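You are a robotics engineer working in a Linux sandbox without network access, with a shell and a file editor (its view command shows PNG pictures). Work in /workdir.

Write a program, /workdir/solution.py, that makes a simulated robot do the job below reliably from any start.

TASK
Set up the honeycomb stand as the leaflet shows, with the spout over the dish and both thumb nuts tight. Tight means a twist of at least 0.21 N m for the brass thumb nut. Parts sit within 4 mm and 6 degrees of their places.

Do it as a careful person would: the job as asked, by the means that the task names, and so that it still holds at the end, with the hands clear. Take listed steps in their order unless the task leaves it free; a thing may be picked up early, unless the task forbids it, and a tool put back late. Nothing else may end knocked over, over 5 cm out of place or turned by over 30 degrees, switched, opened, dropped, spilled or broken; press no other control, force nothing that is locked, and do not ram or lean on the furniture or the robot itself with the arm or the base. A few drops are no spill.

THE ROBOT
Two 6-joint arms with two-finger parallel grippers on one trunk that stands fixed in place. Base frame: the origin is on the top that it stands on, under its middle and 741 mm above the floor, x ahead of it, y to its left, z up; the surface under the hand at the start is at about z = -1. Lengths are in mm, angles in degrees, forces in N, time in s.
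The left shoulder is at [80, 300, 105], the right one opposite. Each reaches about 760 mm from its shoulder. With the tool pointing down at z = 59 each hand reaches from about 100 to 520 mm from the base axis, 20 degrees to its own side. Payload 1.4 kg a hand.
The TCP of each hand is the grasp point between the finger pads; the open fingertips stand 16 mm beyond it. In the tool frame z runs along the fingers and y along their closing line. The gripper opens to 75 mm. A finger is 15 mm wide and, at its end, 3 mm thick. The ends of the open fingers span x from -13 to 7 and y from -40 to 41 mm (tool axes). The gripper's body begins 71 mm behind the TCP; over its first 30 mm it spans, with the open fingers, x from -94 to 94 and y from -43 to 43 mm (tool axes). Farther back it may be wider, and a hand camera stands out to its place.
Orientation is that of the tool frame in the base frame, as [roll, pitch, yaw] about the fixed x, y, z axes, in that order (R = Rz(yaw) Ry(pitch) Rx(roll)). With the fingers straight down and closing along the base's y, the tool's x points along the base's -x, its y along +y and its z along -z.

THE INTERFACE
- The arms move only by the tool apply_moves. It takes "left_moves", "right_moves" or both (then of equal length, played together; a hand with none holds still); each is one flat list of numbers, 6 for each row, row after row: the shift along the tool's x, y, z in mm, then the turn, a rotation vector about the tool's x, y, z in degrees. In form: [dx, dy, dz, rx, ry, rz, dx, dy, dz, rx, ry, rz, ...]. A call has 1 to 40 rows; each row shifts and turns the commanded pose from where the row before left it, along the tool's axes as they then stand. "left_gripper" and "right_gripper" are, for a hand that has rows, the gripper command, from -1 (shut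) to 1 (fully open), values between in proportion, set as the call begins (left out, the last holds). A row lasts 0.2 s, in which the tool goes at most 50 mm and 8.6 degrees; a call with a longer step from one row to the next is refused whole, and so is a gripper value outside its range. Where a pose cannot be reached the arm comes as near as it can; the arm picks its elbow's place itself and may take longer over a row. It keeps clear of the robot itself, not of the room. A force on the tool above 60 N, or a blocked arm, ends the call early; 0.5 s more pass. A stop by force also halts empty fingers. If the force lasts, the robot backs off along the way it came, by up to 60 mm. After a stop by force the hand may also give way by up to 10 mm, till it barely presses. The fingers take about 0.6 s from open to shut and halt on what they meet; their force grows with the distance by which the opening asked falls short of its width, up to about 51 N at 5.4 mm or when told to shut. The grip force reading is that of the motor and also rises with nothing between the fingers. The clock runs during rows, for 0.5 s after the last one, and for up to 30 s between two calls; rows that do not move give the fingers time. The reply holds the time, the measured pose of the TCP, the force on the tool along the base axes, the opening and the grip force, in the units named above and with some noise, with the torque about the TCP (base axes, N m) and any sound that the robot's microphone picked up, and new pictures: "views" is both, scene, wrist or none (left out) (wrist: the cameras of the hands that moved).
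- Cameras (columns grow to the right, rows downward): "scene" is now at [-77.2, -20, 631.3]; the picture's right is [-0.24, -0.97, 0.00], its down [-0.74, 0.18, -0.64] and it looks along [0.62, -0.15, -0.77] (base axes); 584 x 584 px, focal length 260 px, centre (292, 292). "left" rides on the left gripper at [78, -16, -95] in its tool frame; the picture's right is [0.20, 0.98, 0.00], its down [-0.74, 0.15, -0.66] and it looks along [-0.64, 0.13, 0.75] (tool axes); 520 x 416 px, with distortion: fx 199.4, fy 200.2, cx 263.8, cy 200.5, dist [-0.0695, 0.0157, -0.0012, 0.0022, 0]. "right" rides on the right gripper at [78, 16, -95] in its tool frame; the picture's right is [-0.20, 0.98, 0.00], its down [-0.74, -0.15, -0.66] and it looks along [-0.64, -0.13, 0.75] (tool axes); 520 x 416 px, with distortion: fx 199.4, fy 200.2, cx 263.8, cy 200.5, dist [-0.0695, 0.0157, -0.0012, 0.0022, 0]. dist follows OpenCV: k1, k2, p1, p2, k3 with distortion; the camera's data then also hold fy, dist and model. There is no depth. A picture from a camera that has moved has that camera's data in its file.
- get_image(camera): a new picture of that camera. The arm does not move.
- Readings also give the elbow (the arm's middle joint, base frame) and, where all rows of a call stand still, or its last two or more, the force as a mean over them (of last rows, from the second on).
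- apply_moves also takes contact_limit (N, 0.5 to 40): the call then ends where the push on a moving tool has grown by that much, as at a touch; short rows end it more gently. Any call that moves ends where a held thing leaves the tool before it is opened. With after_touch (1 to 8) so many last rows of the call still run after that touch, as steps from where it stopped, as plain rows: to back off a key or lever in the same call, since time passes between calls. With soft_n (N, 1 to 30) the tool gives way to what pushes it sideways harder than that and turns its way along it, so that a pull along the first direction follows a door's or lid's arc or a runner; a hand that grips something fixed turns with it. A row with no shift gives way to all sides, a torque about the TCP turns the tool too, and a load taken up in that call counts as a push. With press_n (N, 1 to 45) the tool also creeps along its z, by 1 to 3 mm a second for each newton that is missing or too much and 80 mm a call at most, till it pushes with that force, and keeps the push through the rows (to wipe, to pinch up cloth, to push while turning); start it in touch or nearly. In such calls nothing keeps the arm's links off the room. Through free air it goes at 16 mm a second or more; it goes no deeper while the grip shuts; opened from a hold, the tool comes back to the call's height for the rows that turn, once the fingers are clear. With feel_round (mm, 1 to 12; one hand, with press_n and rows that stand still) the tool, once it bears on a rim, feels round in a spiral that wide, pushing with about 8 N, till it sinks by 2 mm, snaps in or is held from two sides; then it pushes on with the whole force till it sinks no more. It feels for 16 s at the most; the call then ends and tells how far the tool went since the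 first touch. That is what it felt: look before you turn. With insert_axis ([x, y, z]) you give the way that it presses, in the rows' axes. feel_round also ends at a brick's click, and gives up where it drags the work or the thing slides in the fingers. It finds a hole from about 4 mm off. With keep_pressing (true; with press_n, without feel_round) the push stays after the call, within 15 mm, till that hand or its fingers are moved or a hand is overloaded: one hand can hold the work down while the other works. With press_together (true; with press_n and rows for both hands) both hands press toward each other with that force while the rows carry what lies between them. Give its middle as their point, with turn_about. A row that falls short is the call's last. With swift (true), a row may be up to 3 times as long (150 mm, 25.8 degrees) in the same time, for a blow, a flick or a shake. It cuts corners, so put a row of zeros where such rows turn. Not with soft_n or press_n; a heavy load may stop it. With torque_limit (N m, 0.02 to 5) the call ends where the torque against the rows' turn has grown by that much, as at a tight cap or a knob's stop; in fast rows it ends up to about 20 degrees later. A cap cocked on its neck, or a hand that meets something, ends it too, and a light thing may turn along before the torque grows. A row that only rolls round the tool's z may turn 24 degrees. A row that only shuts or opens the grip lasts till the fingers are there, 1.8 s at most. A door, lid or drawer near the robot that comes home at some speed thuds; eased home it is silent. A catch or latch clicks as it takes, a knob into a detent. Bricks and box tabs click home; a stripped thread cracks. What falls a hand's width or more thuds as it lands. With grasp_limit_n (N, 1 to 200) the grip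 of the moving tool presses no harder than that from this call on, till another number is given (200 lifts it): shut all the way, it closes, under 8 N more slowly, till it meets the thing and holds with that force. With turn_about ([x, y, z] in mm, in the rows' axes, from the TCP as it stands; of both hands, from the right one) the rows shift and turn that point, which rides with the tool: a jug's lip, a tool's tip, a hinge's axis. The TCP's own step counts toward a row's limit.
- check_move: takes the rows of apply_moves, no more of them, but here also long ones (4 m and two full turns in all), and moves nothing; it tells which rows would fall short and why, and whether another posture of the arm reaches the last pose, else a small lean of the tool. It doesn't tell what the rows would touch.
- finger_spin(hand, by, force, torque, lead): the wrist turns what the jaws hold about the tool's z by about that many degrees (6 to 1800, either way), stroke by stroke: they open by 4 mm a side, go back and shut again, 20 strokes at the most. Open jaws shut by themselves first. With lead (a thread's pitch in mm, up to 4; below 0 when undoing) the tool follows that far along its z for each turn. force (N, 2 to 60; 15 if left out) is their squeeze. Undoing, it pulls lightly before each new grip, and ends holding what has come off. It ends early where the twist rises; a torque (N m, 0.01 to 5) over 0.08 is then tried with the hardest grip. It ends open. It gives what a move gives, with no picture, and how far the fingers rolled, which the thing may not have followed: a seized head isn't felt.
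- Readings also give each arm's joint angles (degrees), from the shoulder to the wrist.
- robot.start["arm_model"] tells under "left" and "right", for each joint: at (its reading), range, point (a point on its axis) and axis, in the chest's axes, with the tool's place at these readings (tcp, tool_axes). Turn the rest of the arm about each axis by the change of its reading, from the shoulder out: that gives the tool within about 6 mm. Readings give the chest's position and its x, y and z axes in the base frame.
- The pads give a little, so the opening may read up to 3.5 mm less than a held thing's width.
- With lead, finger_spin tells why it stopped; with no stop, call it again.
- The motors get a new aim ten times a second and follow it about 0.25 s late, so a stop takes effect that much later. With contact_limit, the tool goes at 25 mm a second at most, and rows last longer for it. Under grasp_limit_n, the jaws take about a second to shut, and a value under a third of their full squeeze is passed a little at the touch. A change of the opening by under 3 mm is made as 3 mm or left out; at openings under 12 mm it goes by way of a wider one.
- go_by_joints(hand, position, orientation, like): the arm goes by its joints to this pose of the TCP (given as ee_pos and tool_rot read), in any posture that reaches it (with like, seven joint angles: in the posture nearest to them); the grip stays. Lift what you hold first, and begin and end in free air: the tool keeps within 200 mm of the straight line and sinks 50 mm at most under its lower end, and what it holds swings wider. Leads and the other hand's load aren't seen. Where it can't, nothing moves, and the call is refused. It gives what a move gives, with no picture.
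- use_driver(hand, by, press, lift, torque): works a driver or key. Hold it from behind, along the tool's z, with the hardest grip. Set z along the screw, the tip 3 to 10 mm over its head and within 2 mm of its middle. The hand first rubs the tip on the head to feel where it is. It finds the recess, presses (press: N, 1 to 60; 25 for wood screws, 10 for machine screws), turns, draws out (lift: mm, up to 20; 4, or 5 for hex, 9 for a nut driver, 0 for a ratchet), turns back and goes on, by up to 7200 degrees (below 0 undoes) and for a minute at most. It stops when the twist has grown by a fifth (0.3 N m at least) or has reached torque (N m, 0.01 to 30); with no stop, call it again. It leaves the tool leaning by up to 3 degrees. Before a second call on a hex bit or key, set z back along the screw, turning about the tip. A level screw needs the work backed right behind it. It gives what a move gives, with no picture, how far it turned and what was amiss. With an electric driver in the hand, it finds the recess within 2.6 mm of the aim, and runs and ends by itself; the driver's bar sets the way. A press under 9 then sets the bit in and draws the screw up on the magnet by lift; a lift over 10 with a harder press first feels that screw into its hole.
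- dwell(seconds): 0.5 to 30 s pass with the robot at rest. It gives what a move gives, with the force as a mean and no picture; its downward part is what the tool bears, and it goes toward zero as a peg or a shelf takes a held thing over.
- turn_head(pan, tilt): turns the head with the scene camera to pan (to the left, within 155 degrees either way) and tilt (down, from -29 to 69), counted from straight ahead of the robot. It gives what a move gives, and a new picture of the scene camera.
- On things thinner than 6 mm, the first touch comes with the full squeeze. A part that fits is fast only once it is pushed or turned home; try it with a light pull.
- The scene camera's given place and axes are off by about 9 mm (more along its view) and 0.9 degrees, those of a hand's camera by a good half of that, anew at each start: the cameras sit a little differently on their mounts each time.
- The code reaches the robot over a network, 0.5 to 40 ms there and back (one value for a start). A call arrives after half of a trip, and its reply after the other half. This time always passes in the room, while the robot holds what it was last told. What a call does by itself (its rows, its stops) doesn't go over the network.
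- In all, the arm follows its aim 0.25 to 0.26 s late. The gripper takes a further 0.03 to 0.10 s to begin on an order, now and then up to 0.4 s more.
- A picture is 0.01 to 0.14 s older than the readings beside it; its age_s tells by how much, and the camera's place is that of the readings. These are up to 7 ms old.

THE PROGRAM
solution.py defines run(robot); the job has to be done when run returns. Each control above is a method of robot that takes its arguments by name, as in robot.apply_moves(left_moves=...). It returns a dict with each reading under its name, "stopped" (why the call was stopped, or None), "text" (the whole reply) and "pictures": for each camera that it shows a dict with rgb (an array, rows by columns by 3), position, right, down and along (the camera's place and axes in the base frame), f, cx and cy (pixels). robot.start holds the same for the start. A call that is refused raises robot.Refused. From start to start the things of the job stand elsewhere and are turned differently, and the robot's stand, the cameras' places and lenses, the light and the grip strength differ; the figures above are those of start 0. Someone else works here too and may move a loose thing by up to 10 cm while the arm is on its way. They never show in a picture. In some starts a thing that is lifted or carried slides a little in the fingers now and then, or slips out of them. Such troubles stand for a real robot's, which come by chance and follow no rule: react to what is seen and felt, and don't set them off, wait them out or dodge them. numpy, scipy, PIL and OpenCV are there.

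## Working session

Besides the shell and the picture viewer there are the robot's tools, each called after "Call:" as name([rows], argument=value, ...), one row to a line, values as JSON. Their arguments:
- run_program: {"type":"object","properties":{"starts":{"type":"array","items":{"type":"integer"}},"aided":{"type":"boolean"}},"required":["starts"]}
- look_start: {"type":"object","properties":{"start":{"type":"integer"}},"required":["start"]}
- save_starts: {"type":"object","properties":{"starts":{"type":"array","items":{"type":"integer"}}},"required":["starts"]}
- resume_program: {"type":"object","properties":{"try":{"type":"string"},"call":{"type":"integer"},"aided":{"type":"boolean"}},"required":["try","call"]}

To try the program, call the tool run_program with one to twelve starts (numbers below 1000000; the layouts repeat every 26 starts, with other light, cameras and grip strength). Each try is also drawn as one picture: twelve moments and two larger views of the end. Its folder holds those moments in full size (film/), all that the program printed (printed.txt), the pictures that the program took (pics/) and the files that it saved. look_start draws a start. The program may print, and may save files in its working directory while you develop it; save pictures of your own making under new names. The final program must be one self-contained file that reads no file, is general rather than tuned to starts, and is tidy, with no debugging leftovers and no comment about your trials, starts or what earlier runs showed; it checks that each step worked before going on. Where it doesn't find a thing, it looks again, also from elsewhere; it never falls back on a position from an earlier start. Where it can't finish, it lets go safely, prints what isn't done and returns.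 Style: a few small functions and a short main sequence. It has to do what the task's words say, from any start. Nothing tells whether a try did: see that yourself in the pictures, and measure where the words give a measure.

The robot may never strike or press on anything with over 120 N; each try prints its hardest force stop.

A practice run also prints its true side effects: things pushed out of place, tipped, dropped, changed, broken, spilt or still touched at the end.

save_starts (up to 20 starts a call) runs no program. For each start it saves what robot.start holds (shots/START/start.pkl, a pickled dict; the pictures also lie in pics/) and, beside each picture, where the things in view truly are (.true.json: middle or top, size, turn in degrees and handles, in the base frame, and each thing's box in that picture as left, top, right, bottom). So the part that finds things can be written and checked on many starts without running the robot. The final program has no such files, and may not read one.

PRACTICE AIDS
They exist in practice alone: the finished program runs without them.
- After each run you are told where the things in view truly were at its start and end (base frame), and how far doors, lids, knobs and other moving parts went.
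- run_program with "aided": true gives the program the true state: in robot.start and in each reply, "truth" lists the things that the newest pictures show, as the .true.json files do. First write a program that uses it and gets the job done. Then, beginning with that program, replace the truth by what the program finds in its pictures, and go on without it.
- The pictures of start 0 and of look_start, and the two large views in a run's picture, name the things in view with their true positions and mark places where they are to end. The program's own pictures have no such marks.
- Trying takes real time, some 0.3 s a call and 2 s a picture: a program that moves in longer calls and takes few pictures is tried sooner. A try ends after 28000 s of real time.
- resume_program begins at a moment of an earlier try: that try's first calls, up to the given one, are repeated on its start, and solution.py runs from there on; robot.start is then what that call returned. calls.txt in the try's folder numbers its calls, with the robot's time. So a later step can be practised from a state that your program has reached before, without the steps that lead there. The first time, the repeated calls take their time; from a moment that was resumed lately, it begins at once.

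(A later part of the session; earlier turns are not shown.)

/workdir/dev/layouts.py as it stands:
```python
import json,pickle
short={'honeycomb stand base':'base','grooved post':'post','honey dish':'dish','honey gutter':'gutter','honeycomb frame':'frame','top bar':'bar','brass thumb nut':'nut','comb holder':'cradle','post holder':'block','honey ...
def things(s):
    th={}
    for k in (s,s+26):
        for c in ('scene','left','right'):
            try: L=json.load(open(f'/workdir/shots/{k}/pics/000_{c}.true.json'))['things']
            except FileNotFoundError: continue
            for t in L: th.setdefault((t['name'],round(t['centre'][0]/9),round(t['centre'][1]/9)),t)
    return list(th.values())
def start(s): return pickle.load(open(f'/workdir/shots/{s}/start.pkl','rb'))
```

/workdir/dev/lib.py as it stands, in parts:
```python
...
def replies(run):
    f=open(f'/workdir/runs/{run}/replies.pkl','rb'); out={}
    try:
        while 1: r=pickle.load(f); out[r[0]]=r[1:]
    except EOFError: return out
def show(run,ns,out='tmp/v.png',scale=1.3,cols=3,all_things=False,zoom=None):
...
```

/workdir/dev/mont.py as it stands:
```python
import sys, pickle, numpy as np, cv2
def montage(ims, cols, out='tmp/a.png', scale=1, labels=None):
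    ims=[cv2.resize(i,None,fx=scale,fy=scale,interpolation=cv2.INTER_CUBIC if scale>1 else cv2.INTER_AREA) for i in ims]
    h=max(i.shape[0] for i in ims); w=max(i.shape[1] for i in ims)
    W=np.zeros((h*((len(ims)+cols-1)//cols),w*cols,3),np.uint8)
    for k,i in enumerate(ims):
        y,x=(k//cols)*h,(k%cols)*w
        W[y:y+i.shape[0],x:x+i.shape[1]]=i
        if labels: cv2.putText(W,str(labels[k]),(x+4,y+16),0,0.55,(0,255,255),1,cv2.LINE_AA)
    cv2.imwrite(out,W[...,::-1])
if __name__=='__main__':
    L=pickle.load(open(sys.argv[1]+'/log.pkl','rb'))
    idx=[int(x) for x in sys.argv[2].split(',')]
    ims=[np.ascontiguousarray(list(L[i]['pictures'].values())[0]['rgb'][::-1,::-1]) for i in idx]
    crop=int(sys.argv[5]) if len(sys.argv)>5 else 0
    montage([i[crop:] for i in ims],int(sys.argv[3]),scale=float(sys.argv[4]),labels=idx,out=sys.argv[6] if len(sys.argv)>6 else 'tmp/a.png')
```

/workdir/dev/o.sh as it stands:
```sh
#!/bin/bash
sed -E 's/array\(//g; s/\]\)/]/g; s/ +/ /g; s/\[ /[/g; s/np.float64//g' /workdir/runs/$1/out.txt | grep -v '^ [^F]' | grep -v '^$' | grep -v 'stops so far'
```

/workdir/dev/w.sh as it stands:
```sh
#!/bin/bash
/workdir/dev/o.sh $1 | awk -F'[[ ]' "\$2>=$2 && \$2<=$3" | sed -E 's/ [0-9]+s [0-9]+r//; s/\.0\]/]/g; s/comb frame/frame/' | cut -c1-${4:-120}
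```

```bash
cd /workdir && cat src/40_vision.py; cat dev/lib.py
```

```text
# ---------------------------------------------------------------- seeing

POLE = beads([(-5, 0, 30, 52), (-5, 0, 75, 48)], [(-10, 0, 115, 24), (-140, 0, 480, 24)], [(-110, 0, 590, 95)])
OPPONENT = np.float32([(0.33, 0.34, 0.33), (0.7, 0, -0.7), (0.35, -0.7, 0.35)])
SHADE = np.float32(1 / 64)  # the unit in which smoothed pictures are kept


class View:
    """A picture with the arms' stances at that moment."""

    def __init__(self, picture, arms, arm=None, mount=None):
        self.arm, self.mount = arm, arm.mount if arm else mount
        self.stances, self.openings = {a: a.stance for a in arms}, {a: a.opening for a in arms}
        self.rgb = np.ascontiguousarray(picture["rgb"], np.uint8)
        self.image = np.int16(cv2.GaussianBlur(np.float32(self.rgb) @ OPPONENT.T, (0, 0), 0.6) / SHADE)
        self.focal = np.array([picture["f"], picture.get("fy", picture["f"])])
        self.centre, self.dist = np.array([picture["cx"], picture["cy"]]) - 0.5, np.array(picture.get("dist", np.zeros(5)))
        self.given, self.slack = pose(picture["position"]), Unknown(0.5, 0.1)
        self.given[:3, :3] = Rotation.from_matrix(np.c_[picture["right"], picture["down"], picture["along"]]).as_matrix()

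    def chain(self):
        """The camera's pose, and how each unknown moves it."""
        if self.arm:
            tool, moves = self.arm.chain(self)
            C = tool @ MOUNT[self.arm.hand] @ self.mount.pose()
        else:
            C = self.given @ self.slack.pose() @ self.mount.pose()
            moves = {self.slack: screws(C)}
        return C, {**moves, self.mount: screws(C)}

    def project(self, points):
        """Pixels of points in the camera's frame, and which of them lie in the picture."""
        k1, k2, p1, p2 = map(float, self.dist[:4])
        depth = np.maximum(points[..., 2], 1)
        x, y = points[..., 0] / depth, points[..., 1] / depth
        r2 = np.minimum(x * x + y * y, 9)
        scale = 1 + r2 * (k1 + k2 * r2) + 2 * (p1 * y + p2 * x)
        u = (x * scale + p2 * r2) * float(self.focal[0]) + float(self.centre[0])
        v = (y * scale + p1 * r2) * float(self.focal[1]) + float(self.centre[1])
        inside = (depth > 20) & (r2 < 3.5) & (u > 3) & (v > 3) & (u < self.rgb.shape[1] - 4) & (v < self.rgb.shape[0] - 4)
        return np.stack([u, v], -1), inside

    def rays(self, pixels):
        flat = cv2.undistortPoints(((pixels - self.centre) / self.focal)[:, None], np.eye(3), self.dist)[:, 0]
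        return unit(np.c_[flat, np.ones(len(flat))])

    def blockers(self, things):
        """All that can hide something: solids and spheres."""
        spheres = [np.c_[a.spheres(s.joints(), self.openings[a])] for a, s in self.stances.items()]
        return [(t.chain(self)[0], t.shape) for t in things], np.vstack(spheres + [POLE])


def free_length(eye, rays, placed, spheres):
    """How far each ray from the eye gets."""
    to = spheres[:, :3] - eye
    along = np.float32(rays) @ np.float32(to.T)
    hit = along > np.sqrt(np.maximum(norm(to) ** 2 - spheres[:, 3] ** 2, 900))
    length = (along - np.float32(spheres[:, 3])).min(1, where=hit, initial=1e4)
    for T, shape in placed:
        to = apply(T, shape.centre) - eye
        near = (rays @ to) ** 2 > to @ to - shape.radius ** 2
        if near.any():
            A = inv(T @ shape.solids)
            way = A[:, :3, :3] @ rays[near].T + 1e-9
            middle, half = -apply(A, eye[None]).transpose(0, 2, 1) / way, np.abs((shape.halves[..., None] - 0.3) / way)
            enter, leave = (middle - half).max(1), (middle + half).min(1)
            length[near] = np.minimum(length[near], np.where((leave > enter) & (enter > 0), enter, 1e4).min(0))
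    return length


def outline(view, C, T, shape, blockers):
    """A part's visible edge samples, some pixels apart: points, pixels and the edges' directions in the picture."""
    points, steps = apply(T, shape.edges[:, :3]), shape.edges[:, 3:6] @ T[:3, :3].T
    points += shape.edges[:, 6:] * unit(np.cross(steps, points - C[:3, 3]))
    (pixels, ahead), (inside, _) = view.project(apply(inv(C), np.array([points, points + steps])))
    keep = np.flatnonzero(np.diff(np.cumsum(norm(ahead - pixels) * inside) // 3.5, prepend=0))
    keep = keep[np.unique(pixels[keep] // 2.5 @ (1, 1000), return_index=True)[1]]
    sight = points[keep] - C[:3, 3]
    keep = keep[free_length(C[:3, 3], unit(sight), *blockers) > norm(sight) - 0.5]
    return points[keep], pixels[keep], unit(ahead - pixels)[keep]


def crossings(view, pixels, along, reach):
    """Offsets and strengths of the six clearest edges that run beside each sample."""
    across = along[:, ::-1] * (1, -1)
    offsets = np.arange(-reach - 2, reach + 2.1, 0.5)
    rows = [cv2.remap(view.image, np.float32((pixels + side * along)[:, None] + across[:, None] * offsets[:, None]),
                      None, cv2.INTER_CUBIC, borderMode=cv2.BORDER_REPLICATE) * SHADE for side in (-1.5, 0, 1.5)]
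    mean = sum(rows) / 3
    slope, skew = norm(mean[:, 2:] - mean[:, :-2]), norm(rows[2] - rows[0])[:, 2:-2] / 3
    a, b, c = slope[:, :-2], slope[:, 1:-1], slope[:, 2:]
    clutter = cv2.blur(slope, (21, 1))[:, 1:-1]
    strength = ((b > a) & (b >= c)) * b ** 2 / (b ** 2 + (1.2 + 0.8 * clutter) ** 2 + (3 * skew) ** 2)
    place = offsets[2:-2] + np.clip(0.25 * (c - a) / np.maximum(2 * b - a - c, 1e-6), -0.5, 0.5)
    best = np.argsort(-strength, 1)[:, :6]
    return np.take_along_axis(place, best, 1), np.take_along_axis(strength, best, 1) ** 2


def columns(free, moves, against):
    """How the free unknowns, in units of their spread, move one body against another."""
    zero = np.zeros((6, 6))
    return np.hstack([(moves.get(u, zero) - against.get(u, zero)) * u.spread for u in free])


def edge_terms(views, things, scenery, free, loose):
    """For all visible samples: pixels per unknown, the edges found beside them, and whose samples they are."""
    terms = [(np.zeros((0, 6 * len(free))), np.zeros((0, 6)), np.zeros((0, 6)), np.zeros(0, int))]
    for view in views:
        (C, camera_moves), blockers = view.chain(), view.blockers({*scenery, *things})
        for k, thing in enumerate(things):
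            T, moves = thing.chain(view)
            points, pixels, along = outline(view, C, T, thing.shape, blockers)
            if len(points):
                nudged = view.project(apply(inv(C), points[:, None] + 0.1 * np.eye(3)))[0]
                push = 10 * np.einsum("nij,nj->ni", nudged - pixels[:, None], along[:, ::-1] * (1, -1))
                J = np.c_[push, np.cross(points, push)] @ columns(free, moves, camera_moves)
                reach = int(np.clip(2 * loose * norm(J).max(), 3, 24))
                terms.append((J, *crossings(view, pixels, along, reach), np.full(len(J), k)))
    return [np.concatenate(t) for t in zip(*terms)]


def align(J, offsets, strengths, H, g, starts):
    """Draws the samples onto the edges from many starts at once. Gives the best step and how well each sample fits."""
    steps = RNG.normal(size=(starts, len(g))) * np.linspace(0, 1.4, starts)[:, None] ** 0.5
    for blur in (3, 3, 2, 2, 1.4, 1.4, 1, 1, 0.7, 0.6, 0.6)[0 if starts > 1 else 5:]:
        miss = offsets - (steps @ J.T)[..., None]
        pull = strengths * np.exp(-0.5 * (miss / blur) ** 2)
        fit = pull.sum(-1)
        score = np.log(fit + 0.15).sum(1) + steps @ g - 0.5 * (steps @ H * steps).sum(1)
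        order = np.argsort(-score)[:1 + len(steps) * (blur > 0.6) * 3 // 4]
        share = 0.6 / (fit[order] + 0.15) / blur ** 2
        ahead = (share * (pull * offsets).sum(-1)[order]) @ J + g
        steps = np.linalg.solve(J.T * (share * fit[order])[:, None] @ J + H, ahead[..., None])[..., 0]
    return steps[0], np.minimum(fit[order[0]], 1)


def advance(free, step):
    for unknown, part in zip(free, step.reshape(-1, 6)):
        unknown.value = unknown.value + part * unknown.spread


def restore(free, values):
    for unknown, value in zip(free, values):
        unknown.value = value


def prior(free):
    return np.eye(6 * len(free)), -np.concatenate([(u.value - u.mean) / u.spread for u in free])


def slacks(views):
    return list(dict.fromkeys(u for v in views for u in [s.slack for s in v.stances.values()] + [v.slack] * (not v.arm)))


def fit(views, things, scenery, also=(), known=prior, rounds=(1, 0.3, 0)):
    """Corrects the things' poses, and other unknowns too. Gives for each thing its fit (1 is usual) and its sample count."""
    free = [t.error for t in things] + list(also)
    for loose in rounds:
        J, offsets, strengths, owner = edge_terms(views, things, scenery, free, loose)
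        step, fits = align(J, offsets, strengths, *known(free), 1 + int(40 * loose ** 2))
        advance(free, step)
    counts = np.bincount(owner, minlength=len(things))
    return np.bincount(owner, fits, len(things)) / (counts + 3) / [CLARITY.get(t.shape, 0.42) for t in things], counts


def grain(image):
    """The directions of a picture's edges, as complex numbers of twice their angle from the vertical."""
    slope = (cv2.Sobel(image, cv2.CV_32F, 0, 1) + 1j * cv2.Sobel(image, cv2.CV_32F, 1, 0)) * (SHADE / 8)
    doubled = -np.einsum("ijk,ijk->ij", slope, slope)
    return doubled / (np.abs(doubled) + 35)


def agreement(view, thing, scenery, errors):
    """For many errors of a thing's pose, roughly how well its edges run along those of the picture."""
    C, T = view.chain()[0], thing.chain(view)[0]
    points, _, along = (samples[::2] for samples in outline(view, C, T, thing.shape, view.blockers(scenery)))
    moves = inv(C) @ T @ inv(thing.local()) @ thing.pivot @ pose(errors[:, :3], errors[:, 3:]) @ thing.offset @ inv(T)
    lines, scores = gaussian_filter(grain(view.image), 2) - 0.7 * gaussian_filter(grain(view.image), 6), []
    for part in np.array_split(np.float32(moves), 15):
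        pixels, inside = view.project(apply(part, np.float32(points)))
        u, v = np.int16(pixels * inside[..., None] + 0.5).transpose(2, 0, 1)
        scores.append((lines[v, u] * inside) @ np.complex64(along @ (-1j, 1)) ** 2)
    return np.concatenate(scores).real


def hop(views, thing, scenery, others=()):
    """Fits a thing from the likeliest starts farther off too. The fewer edges show, the better a far match must be."""
    error, matches, caution = thing.error, [], 0
    errors = error.mean + (error.spread >= 2) * RNG.normal(0, error.spread * RNG.uniform(1, 5, (15000, 6)))
    scores = sum(agreement(view, thing, scenery, errors) for view in views)
    start, before = error.mean, [u.value for u in others]
    for _ in range(16):
        restore([error, *others], [error.mean, *before])
        (quality,), (count,) = fit(views, [thing], scenery, others)
        caution = caution or 1.6 / np.sqrt(count + 1)
        far = norm((error.value - start) / error.spread)
        matches.append((quality / (1 + far ** 2 / 4) ** caution, error.mean, error.value))
        error.mean = errors[scores.argmax()]
        scores[norm((errors - error.mean) / error.spread) < 1.2] = -np.inf
    error.mean, value = best_of(matches)
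    restore([error, *others], [value, *before])


def landmarks(views):
    """Pairs of views with their rays to the same spots in the room."""
    sift, found, pairs = cv2.SIFT_create(900, contrastThreshold=0.02, enable_precise_upscale=True), [], []
    for view in views:
        spots, looks = sift.detectAndCompute(cv2.cvtColor(view.rgb, cv2.COLOR_RGB2GRAY), None)
        if len(spots) > 10:
            rays, C = view.rays(np.array([s.pt for s in spots])), view.chain()[0]
            room = free_length(C[:3, 3], rays @ C[:3, :3].T, [], view.blockers([])[1] + (0, 0, 0, 5)) > 2000
            found.append((view, rays[room], unit(np.sqrt(looks[room]))))
    for (v, a, first), (w, b, second) in itertools.combinations(found, 2):
        if min(len(a), len(b)) > 10:
            apart = 1 - first @ second.T
            mate, two = apart.argmin(1), np.partition(apart, 1, axis=1)
            good = (two[:, 0] < 0.55 * two[:, 1]) & (apart.argmin(0)[mate] == np.arange(len(a)))
            if good.sum() > 7:
                pairs.append((v, w, a[good], b[mate[good]]))
    return pairs


def landmark_terms(pairs, free, tolerance):
    """Normal equations that make the rays of each landmark meet."""
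    H, g = prior(free)
    chains = {view: view.chain() for view in {view for pair in pairs for view in pair[:2]}}
    for v, w, a, b in pairs:
        (A, first), (B, second) = chains[v], chains[w]
        a, b, t = a @ A[:3, :3].T, b @ B[:3, :3].T, (B - A)[:3, 3]
        scale = 200 / (np.hypot(norm(np.cross(t, a)), norm(np.cross(t, b))) + 1)
        normal = np.cross(a, b)
        miss, push = scale * (normal @ t), normal - np.outer(normal @ unit(t), unit(t))
        J = scale[:, None] * np.c_[push, np.cross(B[:3, 3], push) + np.cross(b, np.cross(t, a))]
        weighted, S = 2 * J.T * (tolerance / (tolerance ** 2 + miss ** 2)) ** 2, columns(free, second, first)
        H, g = H + S.T @ (weighted @ J) @ S, g - S.T @ (weighted @ miss)
    return H, g


CELL = 4
GRID = np.stack(np.meshgrid(np.arange(-80, 944, CELL), np.arange(-864, 864, CELL), [0], indexing="ij"), -1)[:, :, 0]


def overheads(views, scenery):
    """Gives a function: for a height, the tints and edge directions that the views agree on over the table."""
    prepared = []
    for view in views:
        C, (rows, cols) = view.chain()[0], view.rgb.shape[:2]
        rays = view.rays(np.mgrid[0:rows:4, 0:cols:4][::-1].reshape(2, -1).T + 1.5) @ C[:3, :3].T
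        length = free_length(C[:3, 3], rays, *view.blockers(scenery))
        ground = C[:3, 3] + rays * C[2, 3] / np.maximum(-rays[:, 2:], 1e-3)
        bare = (length > 2000) & (np.abs(ground[:, 0] - 300) < 260) & (np.abs(ground[:, 1]) < 560)
        if bare.sum() > 50:
            rgb = (view.rgb + 8.0) / (np.median(view.rgb[::4, ::4].reshape(-1, 3)[bare], 0) + 8)
            warm, light = np.clip(2 * np.log(rgb[..., 0] / rgb[..., 2]) - 0.25, 0, 1), np.log(rgb.mean(2))
            tints = np.dstack([warm, np.clip(2.5 * light - 0.3, 0, 1) * (1 - warm), np.clip(-1.6 * light - 0.3, 0, 1) * (1 - warm)])
            depth = cv2.resize(cv2.erode(np.float32(length).reshape(view.rgb[::4, ::4].shape[:2]), None), (cols, rows),
                               interpolation=cv2.INTER_NEAREST)
            prepared.append((view, np.float32(inv(C)), cv2.convertScaleAbs(np.dstack([255 * tints, depth / 6]))))

    @functools.cache
    def overhead(z):
        tints, lines, count = 0, 0, 1.0
        for view, A, layers in prepared:
            points = apply(A, np.float32(GRID + z * Z))
            pixels, inside = view.project(points)
            layers, image = (cv2.remap(m, pixels, None, cv2.INTER_LINEAR, borderMode=cv2.BORDER_REPLICATE) for m in (layers, view.image))
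            seen = np.float32(inside & (layers[..., 3] > norm(points) / 6))
            tints, lines, count = tints + layers[..., :3] * seen[..., None], lines + seen * grain(image), count + seen
        return tints / count[..., None] / 255, lines / count
    return overhead


def candidates(shape, rest, overhead, count):
    """The likeliest poses of a shape that lies on the table in the given way, with their scores."""
    def stamp(points, values, blur):
        template = np.zeros(GRID.shape[:2], np.complex64)
        np.add.at(template, tuple(np.rint(points[:, :2] / CELL).astype(int).T), values)
        return np.conj(fft.fft2(template)) * blur

    blur = np.float32(np.exp(-16 * (fft.fftfreq(len(GRID))[:, None] ** 2 + fft.fftfreq(GRID.shape[1]) ** 2)))
    top = apply(rest, shape.corners[0])[:, 2].max()
    points, steps = apply(rest, shape.edges[:, :3]), unit(shape.edges[:, 3:6]) @ rest[:3, :3].T
    rim = (np.abs(points[:, 2] - top) < 7) & (np.abs(steps[:, 2]) < 0.5)
    layers = [(fft.fft2(overhead(round(top))[1]), points[rim], (steps[rim, 0] + 1j * steps[rim, 1]) ** 2 / rim.sum(), 2)]
    flat = np.mgrid[-230:231:3, -130:131:3, 0:1].reshape(3, -1).T
    levels = np.arange(top, 10, -55)
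    for z in levels:
        gap = box_gaps(flat + (z - 2) * Z, rest @ shape.solids, shape.halves)
        core, halo = gap < 1, (gap > 5) & (gap < 14)
        values = 0.6 * (core / core.sum() - 0.7 * halo / halo.sum()) / len(levels)
        layers.append((fft.fft2(overhead(round(z))[0] @ shape.tint), flat[core | halo], values[core | halo], 0))
    yaws = np.arange(0, max(shape.period, 1) if abs(rest[2, 2]) > 0.9 else 360, min(800 / norm(points[:, :2]).max(), 24))
    scores = np.array([fft.ifft2(sum(spectrum * stamp(apply(turned(Z, yaw), at), values * np.exp(1j * spin * np.radians(yaw)), blur)
                                     for spectrum, at, values, spin in layers)).real.astype(np.float16) for yaw in yaws])
    for _ in range(count):
        k, i, j = np.unravel_index(scores.argmax(), scores.shape)
        yield scores[k, i, j], pose(GRID[i, j], yaws[k] * Z) @ rest
        scores[np.cos(np.radians(yaws - yaws[k])) > 0.7, max(i - 6, 0):i + 7, max(j - 6, 0):j + 7] = -1


def box_gaps(points, solids, halves):
    """Distance from each point to the nearest solid."""
    return norm(np.maximum(np.abs(apply(inv(solids), points)) - halves[:, None], 0)).min(0)


def overlaps(thing, others):
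    core = apply(thing.pose(), 0.7 * thing.shape.edges[::5, :3] + 0.3 * thing.shape.centre)
    return any(box_gaps(core, o.pose() @ o.shape.solids, o.shape.halves).min() == 0 for o in others)


def lying(thing, mm, degrees):
    """Lets a fit shift the thing on its support and turn it about the vertical."""
    return thing.doubt(mm, mm, 0.05, 0.02, 0.02, degrees)


def askew(views, thing, scenery, quality):
    """Lets a thing lean, as it may after a fall, if it then fits clearly better. Gives how well it fits."""
    trial = Thing(thing.shape, thing.pose()).doubt(5, min(600 / thing.shape.radius, 15))
    scenery = [other for other in scenery if other is not thing]
    hop(views, trial, scenery)
    leaning = fit(views, [trial], scenery, rounds=[0])[0][0]
    if leaning < max(1.4 * quality, 0.75):
        return quality
    thing.put(trial.pose())
    return leaning


def search(thing, views, scenery):
    """Puts a thing where it matches the views best. A spot where it was missed counts less."""
    shape, overhead, was = thing.shape, overheads(views, scenery), thing.middle()
    usual = shifted(Z, 6 * (shape is FRAME))
    guesses = [(1.3 * (score + 0.5), T) for score, T in candidates(shape, usual, overhead, 24 if shape is POST else 6)]
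    if shape is NUT:
        guesses += [(odds / 1.3, T @ way @ NUT.rests[1]) for odds, T in guesses[:2] for way in NUT.ways[::2]]
    guesses += [(score + 0.5, T) for rest in shape.rests[1:] for score, T in candidates(shape, rest, overhead, 4)]
    guesses += [(1.2 * max(odds for odds, _ in guesses), thing.pose())] * int(was[2] > 0)
    solid = [other for other in scenery if other is not thing.on and (other.shape, shape) != (CRADLE, FRAME)]
    matches = [(0, True, thing.pose())]
    for odds, T in guesses:
        trial = lying(Thing(shape, T), 4, min(900 / norm(np.ptp(apply(T, shape.points), axis=0)[:2]), 20))
        if not overlaps(trial, solid):
            quality, stayed = fit(views, [trial], scenery)[0][0], norm(trial.middle() - was) < 8
            matches.append((quality ** 2 * odds * (0.6 if thing.missing and stayed else 1), stayed, trial.pose()))
    stayed, T = best_of(matches)
    if not (stayed and thing.on):
        thing.put(T)
import os; os.environ['OMP_NUM_THREADS']='1'; os.environ['OPENBLAS_NUM_THREADS']='1'
import glob,sys,pickle,time,types
sys.path.insert(0,'/workdir/dev')
for _f in sorted(glob.glob('/workdir/src/[0-9]*.py')): exec(compile(open(_f).read(),_f,'exec'))
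from mont import montage
import layouts
np.set_printoptions(precision=2,suppress=True,linewidth=200)
NAMES={'honeycomb stand base':BASE,'grooved post':POST,'honey dish':DISH,'honey gutter':GUTTER,'honeycomb frame':FRAME,'top bar':BAR,'brass thumb nut':NUT,'comb holder':CRADLE,'post holder':BLOCK,'honeycomb stand leaflet':LEAFLET}
def true_things(L):
    out={}
    for t in L:
        if t['name'] in NAMES:
            sh=NAMES[t['name']]; T=pose(t['centre'][:2]+[6*(sh is FRAME)],Z*t['yaw'])@pose((0,49*(sh is LEAFLET),0))@sh.rests[int(t['tilt']==90)]
            if not any(o.shape is sh and norm((o.pose()-T)[:3,3])<5 for o in out): out[Thing(sh,T)]=1
    return list(out)
def load_survey(run):
    run='/workdir/runs/'+run
    if os.path.exists(run+'/survey.pkl'):
        room,views=pickle.load(open(run+'/survey.pkl','rb')); s=int(run.split('start')[1])%26
        for v in views: del v.png
        return room,views,true_things([t for n,r in replies(run[14:]).items() if n<56 for t in r[2].get('truth',[])]+layouts.things(s))
    L=pickle.load(open(run+'/log.pkl','rb')); room=Room(types.SimpleNamespace(start=L[0])); views=[]
    for r in L:
        for a in room.arms: a.note(r)
        for c,p in r['pictures'].items():
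            if r is not L[0] or c=='scene': views.append(View(p,room.arms,{a.hand:a for a in room.arms}.get(c),room.head))
    return room,views,true_things([t for r in L for t in r['truth']])
def yaw(T): return np.degrees(np.arctan2(T[1,0],T[0,0]))
def compare(things,truth):
    m=[min([o for o in truth if o.shape is t.shape] or [t],key=lambda o:norm(o.middle()-t.middle())) for t in things]
    cen=lambda L:np.array([t.middle()[:2]@(1,1j) for t in L]); a,b=cen(things),cen(m); ok=(abs(a-b)<25)&[t.shape not in(LEAFLET,PLATE) for t in things]
    r=((b[ok]-b[ok].mean())*np.conj(a[ok]-a[ok].mean())).sum(); sc=abs(r)/(abs(a[ok]-a[ok].mean())**2).sum(); r/=abs(r); e=(a-a[ok].mean())*r*sc+b[ok].mean()-b
    return sc,[(t,abs(d),(yaw(t.pose())+np.angle(r,1)-yaw(o.pose())+t.shape.period/2)%max(t.shape.period,1e-9)-t.shape.period/2) for t,o,d in zip(things,m,e)]
def draw(view,things,scale=2,scenery=()):
    im=cv2.resize(view.rgb,None,fx=scale,fy=scale,interpolation=cv2.INTER_CUBIC); C=view.chain()[0]; B=view.blockers({*things,*scenery})
    for t in things:
        for u in outline(view,C,t.chain(view)[0],t.shape,B)[1]: cv2.circle(im,tuple(np.rint(((u+.5)*scale-.5)*16).astype(int).tolist()),14,(255,0,255) if isinstance(t.on,Arm) else (0,255,0),-1,cv2.LINE_AA,4)
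    return im
def crop(view,things,at,size=110,scale=4,scenery=()):
    u,ok=view.project(apply(inv(view.chain()[0]),np.array([at],float))); im=draw(view,things,scale,scenery)
    return cv2.getRectSubPix(im,(size*scale,size*scale),tuple(np.clip(u[0],0,600)*scale))
exec(open('/workdir/dev/harness.py').read())
def load_fit(run,n): return pickle.load(open(f'/workdir/runs/{run}/fit_{n if "_" in str(n) else str(n)+"_0"}.pkl','rb'))
def replies(run):
    f=open(f'/workdir/runs/{run}/replies.pkl','rb'); out={}
    try:
        while 1: r=pickle.load(f); out[r[0]]=r[1:]
    except EOFError: return out
def show(run,ns,out='tmp/v.png',scale=1.3,cols=3,all_things=False,zoom=None):
    ims=[]
    for n in ns:
        room,views,things,tr,res=load_fit(run,n)
        for v in views:
            if zoom: im=crop(v,list(things),zoom[0](room,things),zoom[1],zoom[2],room.things)
            else: im=draw(v,room.things if all_things else list(things),scale,room.things)
            cv2.putText(im,f'{n} {v.arm.hand if v.arm else "scene"}',(4,16),0,.6,(255,255,0),2); ims.append(im)
    sheet(ims,out,cols)
def sheet(ims,out='tmp/v.png',cols=3):
    h,w=max(i.shape[0] for i in ims),max(i.shape[1] for i in ims); cols=min(cols,len(ims)); M=np.zeros((h*-(-len(ims)//cols),w*cols,3),np.uint8)
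    for k,i in enumerate(ims): M[k//cols*h:k//cols*h+i.shape[0],k%cols*w:k%cols*w+i.shape[1]]=i
    cv2.imwrite(out,M[...,::-1])
def load_survey2(run,n=55):
    room,views,a=pickle.load(open(f'/workdir/runs/{run}/survey_{n}.pkl','rb')); s=int(run.split('start')[1])%26
    return room,views,a,true_things([t for k,r in replies(run).items() if n-55<k<=n for t in r[2].get('truth',[])]+layouts.things(s)*(n==55))
```

```bash
cd /workdir && cat src/10_geometry.py | sed -n 60,186p; dev/w.sh 030_start136 719 730 200; dev/w.sh 030_start136 1118 1145 200; ls runs/030_start136/fit_72*
```

```text
def inv(T):
    out = np.zeros_like(T)
    out[..., :3, :3] = np.swapaxes(T[..., :3, :3], -1, -2)
    out[..., :3, 3:], out[..., 3, 3] = -out[..., :3, :3] @ T[..., :3, 3:], 1
    return out


def apply(T, points):
    return np.asarray(points) @ np.swapaxes(T[..., :3, :3], -1, -2) + (T[..., None, :3, 3] if T.ndim > 2 else T[:3, 3])


def twist(T):
    """Shift and rotation vector of one pose."""
    return np.r_[T[:3, 3], Rotation.from_matrix(T[:3, :3]).as_rotvec(degrees=True)]


def screws(T):
    """Columns: how the room's origin moves and turns (radians) per mm and per degree along the axes of T."""
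    spin = np.radians(T[:3, :3])
    return np.block([[T[:3, :3], np.cross(T[:3, 3], spin.T).T], [0 * spin, spin]])


def norm(v):
    return np.sqrt(np.einsum("...i,...i", v, v))


def unit(v):
    return v / (norm(v)[..., None] + 1e-12)


def line(A, B, mm, degrees=4):
    """Poses from just after A to B in even steps."""
    d = twist(inv(A) @ B)
    n = int(max(norm(d[:3]) / mm, norm(d[3:]) / degrees)) + 1
    share = np.arange(1, n + 1)[:, None] / n
    return A @ pose(share * d[:3], share * d[3:])


# ---------------------------------------------------------------- kinematics

SIDE = {"left": 1, "right": -1}
LINKS = np.array([(60, 0, 64), (20, 0, 41), (0, 0, 264), (245, 0, 60), (74, 0, 0), (0, 0, 0)], float)
AXES = [2, 1, 1, 1, 2, 0]
RANGE = np.array([(-145, 145), (-70, 115), (-70, 85), (-88, 88), (-80, 80), (-118, 118)], float)
FLANGE = pose((166.25, 0, -44), (0, 90, 0))
MASSES = np.array([0.1, 1.24, 0.85, 0.46, 0.35, 0.5])
MASS_CENTRES = np.array([(0, 0, 20), (0, 0, 132), (120, 0, 55), (50, 0, 20), (30, 0, 0), (85, 0, -10)], float)
GIVE = np.array([0, 0.06, 0.07, 0.25, 0.9, 0.8])  # degrees per N m that the motors don't see


def frames(hand, q):
    """Frames of the six links and the tool for (stacked) joint angles."""
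    q = np.radians(q)
    T, out = shifted(Y, 300 * SIDE[hand]), []
    for k, (link, axis) in enumerate(zip(LINKS, AXES)):
        S = np.tile(np.eye(4), q.shape[:-1] + (1, 1))
        a, b = (axis + 1) % 3, (axis + 2) % 3
        S[..., a, a] = S[..., b, b] = np.cos(q[..., k])
        S[..., b, a], S[..., a, b], S[..., :3, 3] = np.sin(q[..., k]), -np.sin(q[..., k]), link
        T = T @ S
        out.append(T)
    return np.stack(out + [T @ FLANGE], -3)


def angles(hand, T):
    """Joint angles for (stacked) tool poses; out of reach, the elbow leaves its range."""
    W = T @ inv(FLANGE)
    x, y, z = np.moveaxis(W[..., :3, 3] - (60, 300 * SIDE[hand], 105), -1, 0)
    swing = np.arctan2(y, x)
    c, s = np.cos(swing)[..., None], np.sin(swing)[..., None]
    ahead, across = c * W[..., 0, :3] + s * W[..., 1, :3], c * W[..., 1, :3] - s * W[..., 0, :3]
    pitch = np.arctan2(-W[..., 2, 0], ahead[..., 0])
    r, z = np.hypot(x, y) - 20 - 74 * np.cos(pitch), z + 74 * np.sin(pitch)
    upper, fore, far = 264, np.hypot(245, 60), np.hypot(r, z)
    shoulder = np.arctan2(r, z) - np.arccos(np.clip((upper ** 2 + far ** 2 - fore ** 2) / (2 * upper * far), -1, 1))
    slope = np.arctan2(upper * np.cos(shoulder) - z, r - upper * np.sin(shoulder)) + np.arctan2(60, 245)
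    return np.degrees(np.stack([swing, shoulder, slope - shoulder, pitch - slope,
                                np.arcsin(np.clip(across[..., 0], -1, 1)),
                                np.arctan2(-across[..., 2], across[..., 1])], -1))


def joint_screws(F):
    return np.transpose([screws(F[k])[:, 3 + axis] for k, axis in enumerate(AXES)])


def leeway(q):
    """Degrees to the nearest joint limit, or less where the arm is nearly straight or the wrist near the first joint's axis."""
    upper, fore, hand = np.moveaxis(np.radians(np.cumsum(q[..., 1:4], -1)), -1, 0)
    out = 20 + 264 * np.sin(upper) + 245 * np.cos(fore) + 60 * np.sin(fore) + 74 * np.cos(hand)
    return np.min([np.minimum(q - RANGE[:, 0], RANGE[:, 1] - q).min(-1), (out - 60) / 6, (q[..., 2] + 76) ** 2 / 130], 0)


def sag(q):
    """How far each joint gives under the arm's weight."""
    F = frames("left", q)[..., :6, :3, :]
    centres = np.einsum("...kij,kj->...ki", F[..., :3], MASS_CENTRES) + F[..., 3]
    beyond = np.triu(np.ones((6, 6))) * MASSES
    lever = beyond @ centres - beyond.sum(1)[:, None] * F[..., 3]
    axes = np.einsum("...kij,kj->...ki", F[..., :3], np.eye(3)[AXES])
    return GIVE * 9.81e-3 * (lever[..., 0] * axes[..., 1] - lever[..., 1] * axes[..., 0])


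def beads(*chains):
    """Overlapping spheres (x, y, z, radius) along chains of such spheres."""
    out = []
    for chain in chains:
        chain = np.array(chain, float)
        out.append(chain[:1])
        for a, b in zip(chain, chain[1:]):
            out.append(np.linspace(a, b, int(norm((b - a)[:3]) / max(0.65 * (a[3] + b[3]), 10)) + 2)[1:])
    return np.vstack(out)


FINGER = beads([(4, 2, 13, 3), (-5, 12, -57, 13), (-82, 13, -59, 13), (-38, 9, -32, 9), (-1, 2, 11, 3)],
               [(-18, 9, -28, 9)])
PALM = beads(*[[(-1, y, -75, 12), (-83, y, -75, 12)] for y in (-28, 0, 28)],
             [(-44, 0, -105, 31), (-44, 0, -185, 34)], [(-82, 0, -97, 14)])
CAMERA = beads([(-8, -5, -122, 7), (66, -15, -114, 7)], [(89, -18, -109, 19)])
LIMBS = {0: beads([(15, 0, 41, 56)]), 1: beads([(0, 0, 60, 48), (0, 0, 264, 50)]),
         2: beads([(245, 0, 60, 48), (25, 0, 40, 62)]), 3: beads([(40, 0, 40, 34), (74, 0, 65, 44)])}


def hand_spheres(hand, opening):
    """Centres and radii of the hand in its tool frame, for (stacked) openings."""
    spheres = np.vstack([FINGER, FINGER * (1, -1, 1, 1), PALM, CAMERA * (1, SIDE[hand], 1, 1)])
    share = np.repeat((0.5, -0.5, 0), (len(FINGER), len(FINGER), len(PALM) + len(CAMERA)))
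    return spheres[:, :3] + np.multiply.outer(opening, np.outer(share, Y)), spheres[:, 3]
[719] found thumb nut [354.4 -231.4 8] up1
[719] checkpoint thumb nut
[723] conf thumb nut 1 [0.4] [0.0 0.0 0] 0.0
[723] PRINT thumb nut: the thumb nut is not where it was
[1118] found thumb nut [354.4 -231.3 8.1] up1
[1118] checkpoint thumb nut
[1122] conf thumb nut 1 [0.7] [2.1 0.8 -0] 0.4
[1129] conf thumb nut 1 [0.8] [-4.4 1.5 1.4] 7.3
[1129] took right 27.7 [1.4 -2.6 22.4]
[1140] TEXT right hand out of reach, approached as far as the arm can: row 2 (row 2: the arm would meet the other arm; short by 6.0 mm and 0.0 degrees)
[1141] PRINT thumb nut: out of reach
runs/030_start136/fit_723_0.pkl
```

```bash
cd /workdir && dev/w.sh 030_start151 50 90 200 | head -40;  dev/w.sh 030_start151 295 350 220
```

```text
[55] checkpoint dish
[59] conf dish 1 [1.1] [-4.0 1.6 0] 0.6
[66] conf dish 1 [0.8] [2.7 -1.5 -2.8] 3.9
[66] took right 57.7 [1.0 -0.9 24.3]
[77] conf base 4 [1.4] [-3.0 0.3 0] 0.1
[77] conf dish 4 [1.1] [-0.1 0.2 0.9] 3.2
[80] settled [-0.0 0.1 10.5] [0.7 -40.6 53]y74t1
[83] conf base 2 [1.5] [0.2 -0.4 0] 0.2
[83] conf dish 2 [1] [-0.4 1.3 1.3] 3.0
[83] IN [-0.3 3.2 0.5] [-1.2 -39.3 44]y74t0 
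[87] insp 2 1.1 [0.8 1.8 0.4 -0.3 -4.2 -1.2] [-1.2 -39.3 44]y74t0
[87] checkpoint post
[296] conf base 4 [0.9] [-0.1 0.7 0] 0.1
[296] conf top bar 4 [1.3] [0.0 0.1 -0.2] 0.2
[301] settled [-0.5 -0.0 23.2] [-1.2 30.6 228]y0t1
[305] conf base 2 [1] [1.0 -0.2 0] 0.1
[305] conf top bar 2 [1.2] [1.9 0.0 -1.1] 0.2
[305] IN [-2.2 0.5 1.7] [-1.2 30.6 207]y0t1 
[309] insp 2 1.0 [-1.6 0.2 0.7 -1.3 0.1 0.2] [-1.2 30.6 205]y0t0
[309] checkpoint thumb nut
[312] TEXT left hand out of reach, approached as far as the arm can: row 23 (row 23: the arm would meet the robot's body; short by 4.0 mm and 1.0 degrees)
[313] PRINT thumb nut: out of reach
[315] checkpoint thumb nut
[317] TEXT right hand out of reach, approached as far as the arm can: row 21 (row 21: the arm would meet the robot's body; short by 7.0 mm and 1.0 degrees)
[318] PRINT thumb nut: out of reach
[323] checkpoint thumb nut
[325] TEXT right hand out of reach, approached as far as the arm can: row 22 (row 22: the arm would meet the robot's body; short by 9.0 mm and 2.0 degrees)
[326] PRINT thumb nut: out of reach
[331] checkpoint thumb nut
[334] conf thumb nut 1 [1.6] [1.4 0.3 -0] 0.1
[337] TEXT left hand out of reach, approached as far as the arm can: row 1 (row 1: the arm would meet the robot's body; short by 5.0 mm and 0.0 degrees)
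[338] PRINT thumb nut: out of reach
[343] checkpoint thumb nut
[345] TEXT left hand out of reach, approached as far as the arm can: row 25 (row 25: the arm would meet the robot's body; short by 5.0 mm and 0.0 degrees)
[346] PRINT thumb nut: out of reach
[348] checkpoint thumb nut
[350] TEXT right hand out of reach, approached as far as the arm can: row 21 (row 21: the arm would meet the robot's body; short by 4.0 mm and 1.0 degrees)
```

```bash
cd /workdir && cat > tmp/a1.py <<'E'
exec(open('dev/lib.py').read())
show('030_start136',[723,780,837,894,951,1122],scale=1.0,cols=3)
R=replies('030_start136')
for n in (719,722,723,1122):
    for t in R[n][2].get('truth',[]):
        if 'nut' in t['name']: print(n,t['centre'],t['tilt'])
E
python3 tmp/a1.py; ls runs/030_start151 | head -50 | tr '\n' ' '
```

```text
719 [381.0, 145.0, 210.0] 0
719 [351.0, -229.0, 2.0] 42
722 [381.0, 145.0, 210.0] 0
722 [351.0, -229.0, 2.0] 42
723 [381.0, 145.0, 210.0] 0
723 [351.0, -229.0, 2.0] 42
1122 [381.0, 145.0, 210.0] 0
1122 [351.0, -229.0, 2.0] 42
calls.txt ck_139.pkl ck_175.pkl ck_220.pkl ck_275.pkl ck_309.pkl ck_315.pkl ck_323.pkl ck_331.pkl ck_343.pkl ck_348.pkl ck_356.pkl ck_364.pkl ck_372.pkl ck_380.pkl ck_385.pkl ck_393.pkl ck_404.pkl ck_412.pkl ck_55.pkl ck_87.pkl film film.png fit_104_0.pkl fit_109_0.pkl fit_119_0.pkl fit_128_0.pkl fit_128_1.pkl fit_133_0.pkl fit_133_1.pkl fit_137_0.pkl fit_139_0.pkl fit_144_0.pkl fit_147_0.pkl fit_154_0.pkl fit_165_0.pkl fit_165_1.pkl fit_171_0.pkl fit_171_1.pkl fit_175_0.pkl fit_180_0.pkl fit_187_0.pkl fit_196_0.pkl fit_196_1.pkl fit_216_0.pkl fit_216_1.pkl fit_220_0.pkl fit_225_0.pkl fit_232_0.pkl fit_241_0.pkl 
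```

View /workdir/tmp/v.png

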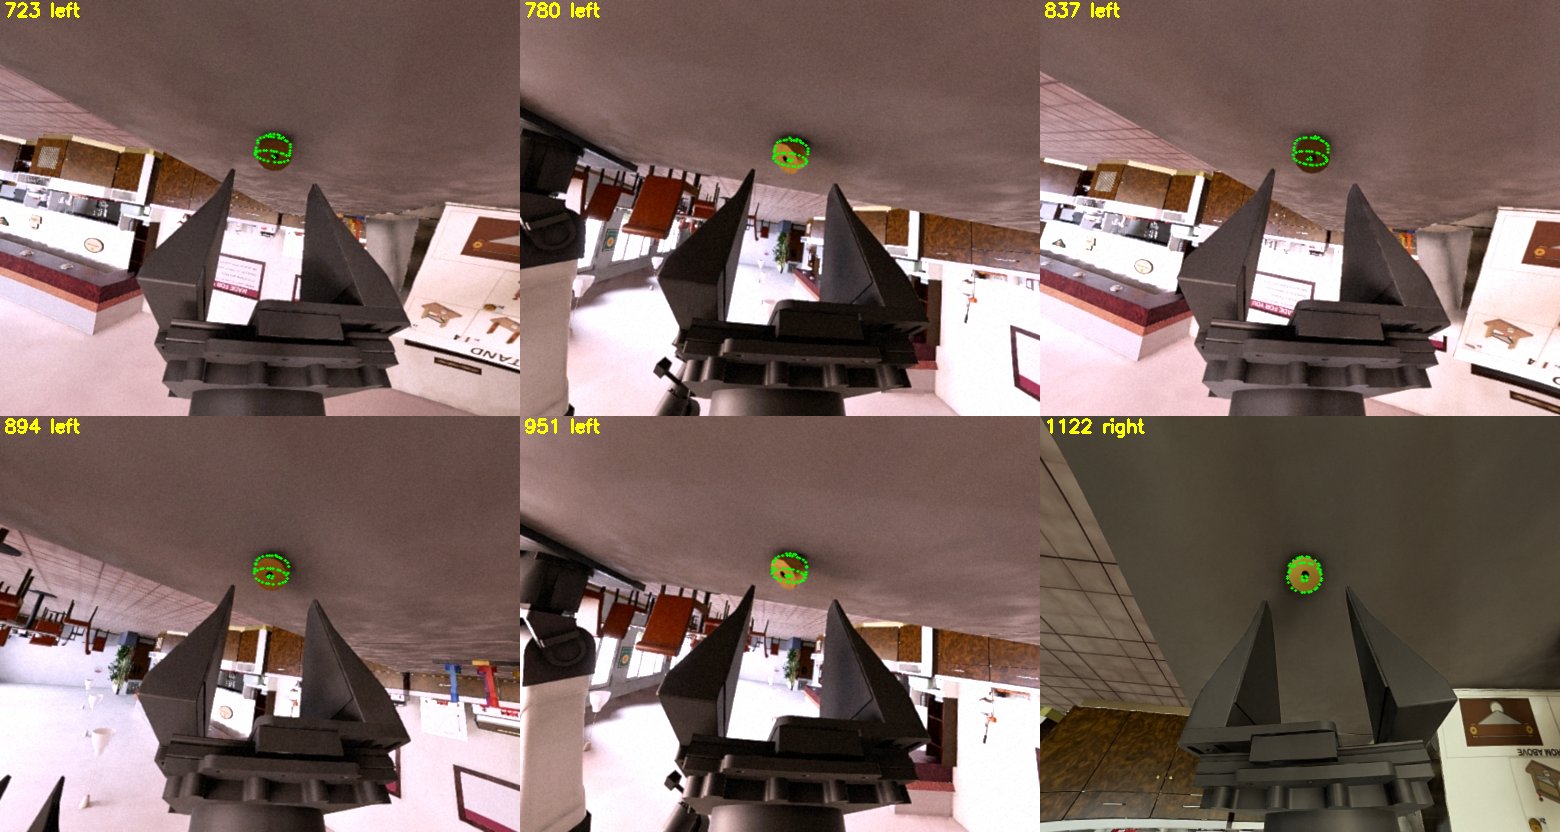

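```bash
cd /workdir && cat dev/harness.py | head -120; grep -n "PLATE\|UNSEEN" src/20_parts.py; grep -l "meet the robot's body" runs/*/printed.txt | wc -l
```

```text
# dev only: logging, checkpoints
import os,sys,pickle,types,time,traceback,builtins
np.set_printoptions(precision=2,suppress=True,linewidth=220)
_T0=time.time(); _m=types.ModuleType('sol'); sys.modules['sol']=_m
for _n,_c in list(globals().items()):
    if isinstance(_c,type) and _n in ('Room','Arm','Stance','Thing','Unknown','View','Shape','Station','Place'): _c.__module__='sol'; setattr(_m,_n,_c)
def _shape(n): return [s for s in globals().values() if isinstance(s,Shape) and s.name==n][0]
_shape.__module__='sol'; _m._shape=_shape
Shape.__reduce__=lambda s:(_shape,(s.name,))
Room.__getstate__=lambda s:{k:v for k,v in s.__dict__.items() if k!='robot'}
def _vget(s):
    if not hasattr(s,'png'): s.png=cv2.imencode('.png',s.rgb,[cv2.IMWRITE_PNG_COMPRESSION,1])[1]
    return {k:v for k,v in s.__dict__.items() if k not in('image','rgb')}
def _vset(s,d):
    s.__dict__.update(d); s.rgb=cv2.imdecode(s.png,1); s.image=np.int16(cv2.GaussianBlur(np.float32(s.rgb)@OPPONENT.T,(0,0),0.6)/SHADE)
View.__getstate__,View.__setstate__=_vget,_vset
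Unknown.mean=0
class Spy:
    def __init__(s,robot,n=0): s.r,s.n,s.start,s.Refused,s.last,s.truth=robot,n,robot.start,robot.Refused,robot.start,[]; globals()['SPY']=s
    def __getattr__(s,name):
        def f(**kw):
            r=getattr(s.r,name)(**kw); s.n+=1; s.last=r
            if 'truth' in r: s.truth=r['truth']
            with open('replies.pkl','ab') as o: pickle.dump((s.n,name,kw,{k:v for k,v in r.items() if k!='pictures'}),o)
            if r['stopped']: log('STOP',r['stopped'][:200])
            for l in r['text'].split('\n')[bool(r['stopped']):]:
                if not l.startswith(('time_s','left_','right_','chest','head pan','left joints allow','right joints allow','stops so far')): log('TEXT',l[:220])
            return r
        return f
def log(*a):
    with open('out.txt','a') as o: builtins.print(f"[{SPY.n} {SPY.last.get('time_s',0):.0f}s {time.time()-_T0:.0f}r]",*a,file=o)
def save(room,tag='',**extra):
    pickle.dump(dict(room=room,**extra),open(f'ck_{SPY.n}.pkl','wb')); log('checkpoint',tag)
def resume(robot,run,n):
    d=pickle.load(open(f'/workdir/runs/{run}/ck_{n}.pkl','rb')); d['room'].robot=Spy(robot,n); return d
def spy_fits():
    old=Room.refit
    def refit(s,views,*things,**kw):
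        k=0
        while os.path.exists(f'fit_{SPY.n}_{k}.pkl'): k+=1
        with open(f'fit_{SPY.n}_{k}.pkl','wb') as o:
            r=old(s,views,*things,**kw); pickle.dump((s,views,things,SPY.truth,r),o)
        return r
    Room.refit=refit
def truth(*names):
    b=[t for t in SPY.truth if 'stand base' in t['name']]
    B=inv(pose(b[0]['centre'][:2]+[b[0]['foot_top_z'][0]],b[0]['yaw']*Z)) if b else np.eye(4)
    return [(t['name'][-6:],apply(B,t['centre']).round(1).tolist(),round(t['foot_top_z'][0]+B[2,3]),(t['yaw']-(b[0]['yaw'] if b else 0)+180)%360-180,t['tilt']) for t in SPY.truth if any(t['name'].endswith(n) for n in names)]
115:UNSEEN = Shape("what the leaflet hides", [box(-330, 330, -500, -40, 0, 270)], loop(rectangle(330, 230, y=-270), 0), DARK)
116:PLATE = Shape("arm plate", [box(-40, 40, -104, 104, 0, 12)], prism(rectangle(40, 104), 0, 12), DARK)
0
```

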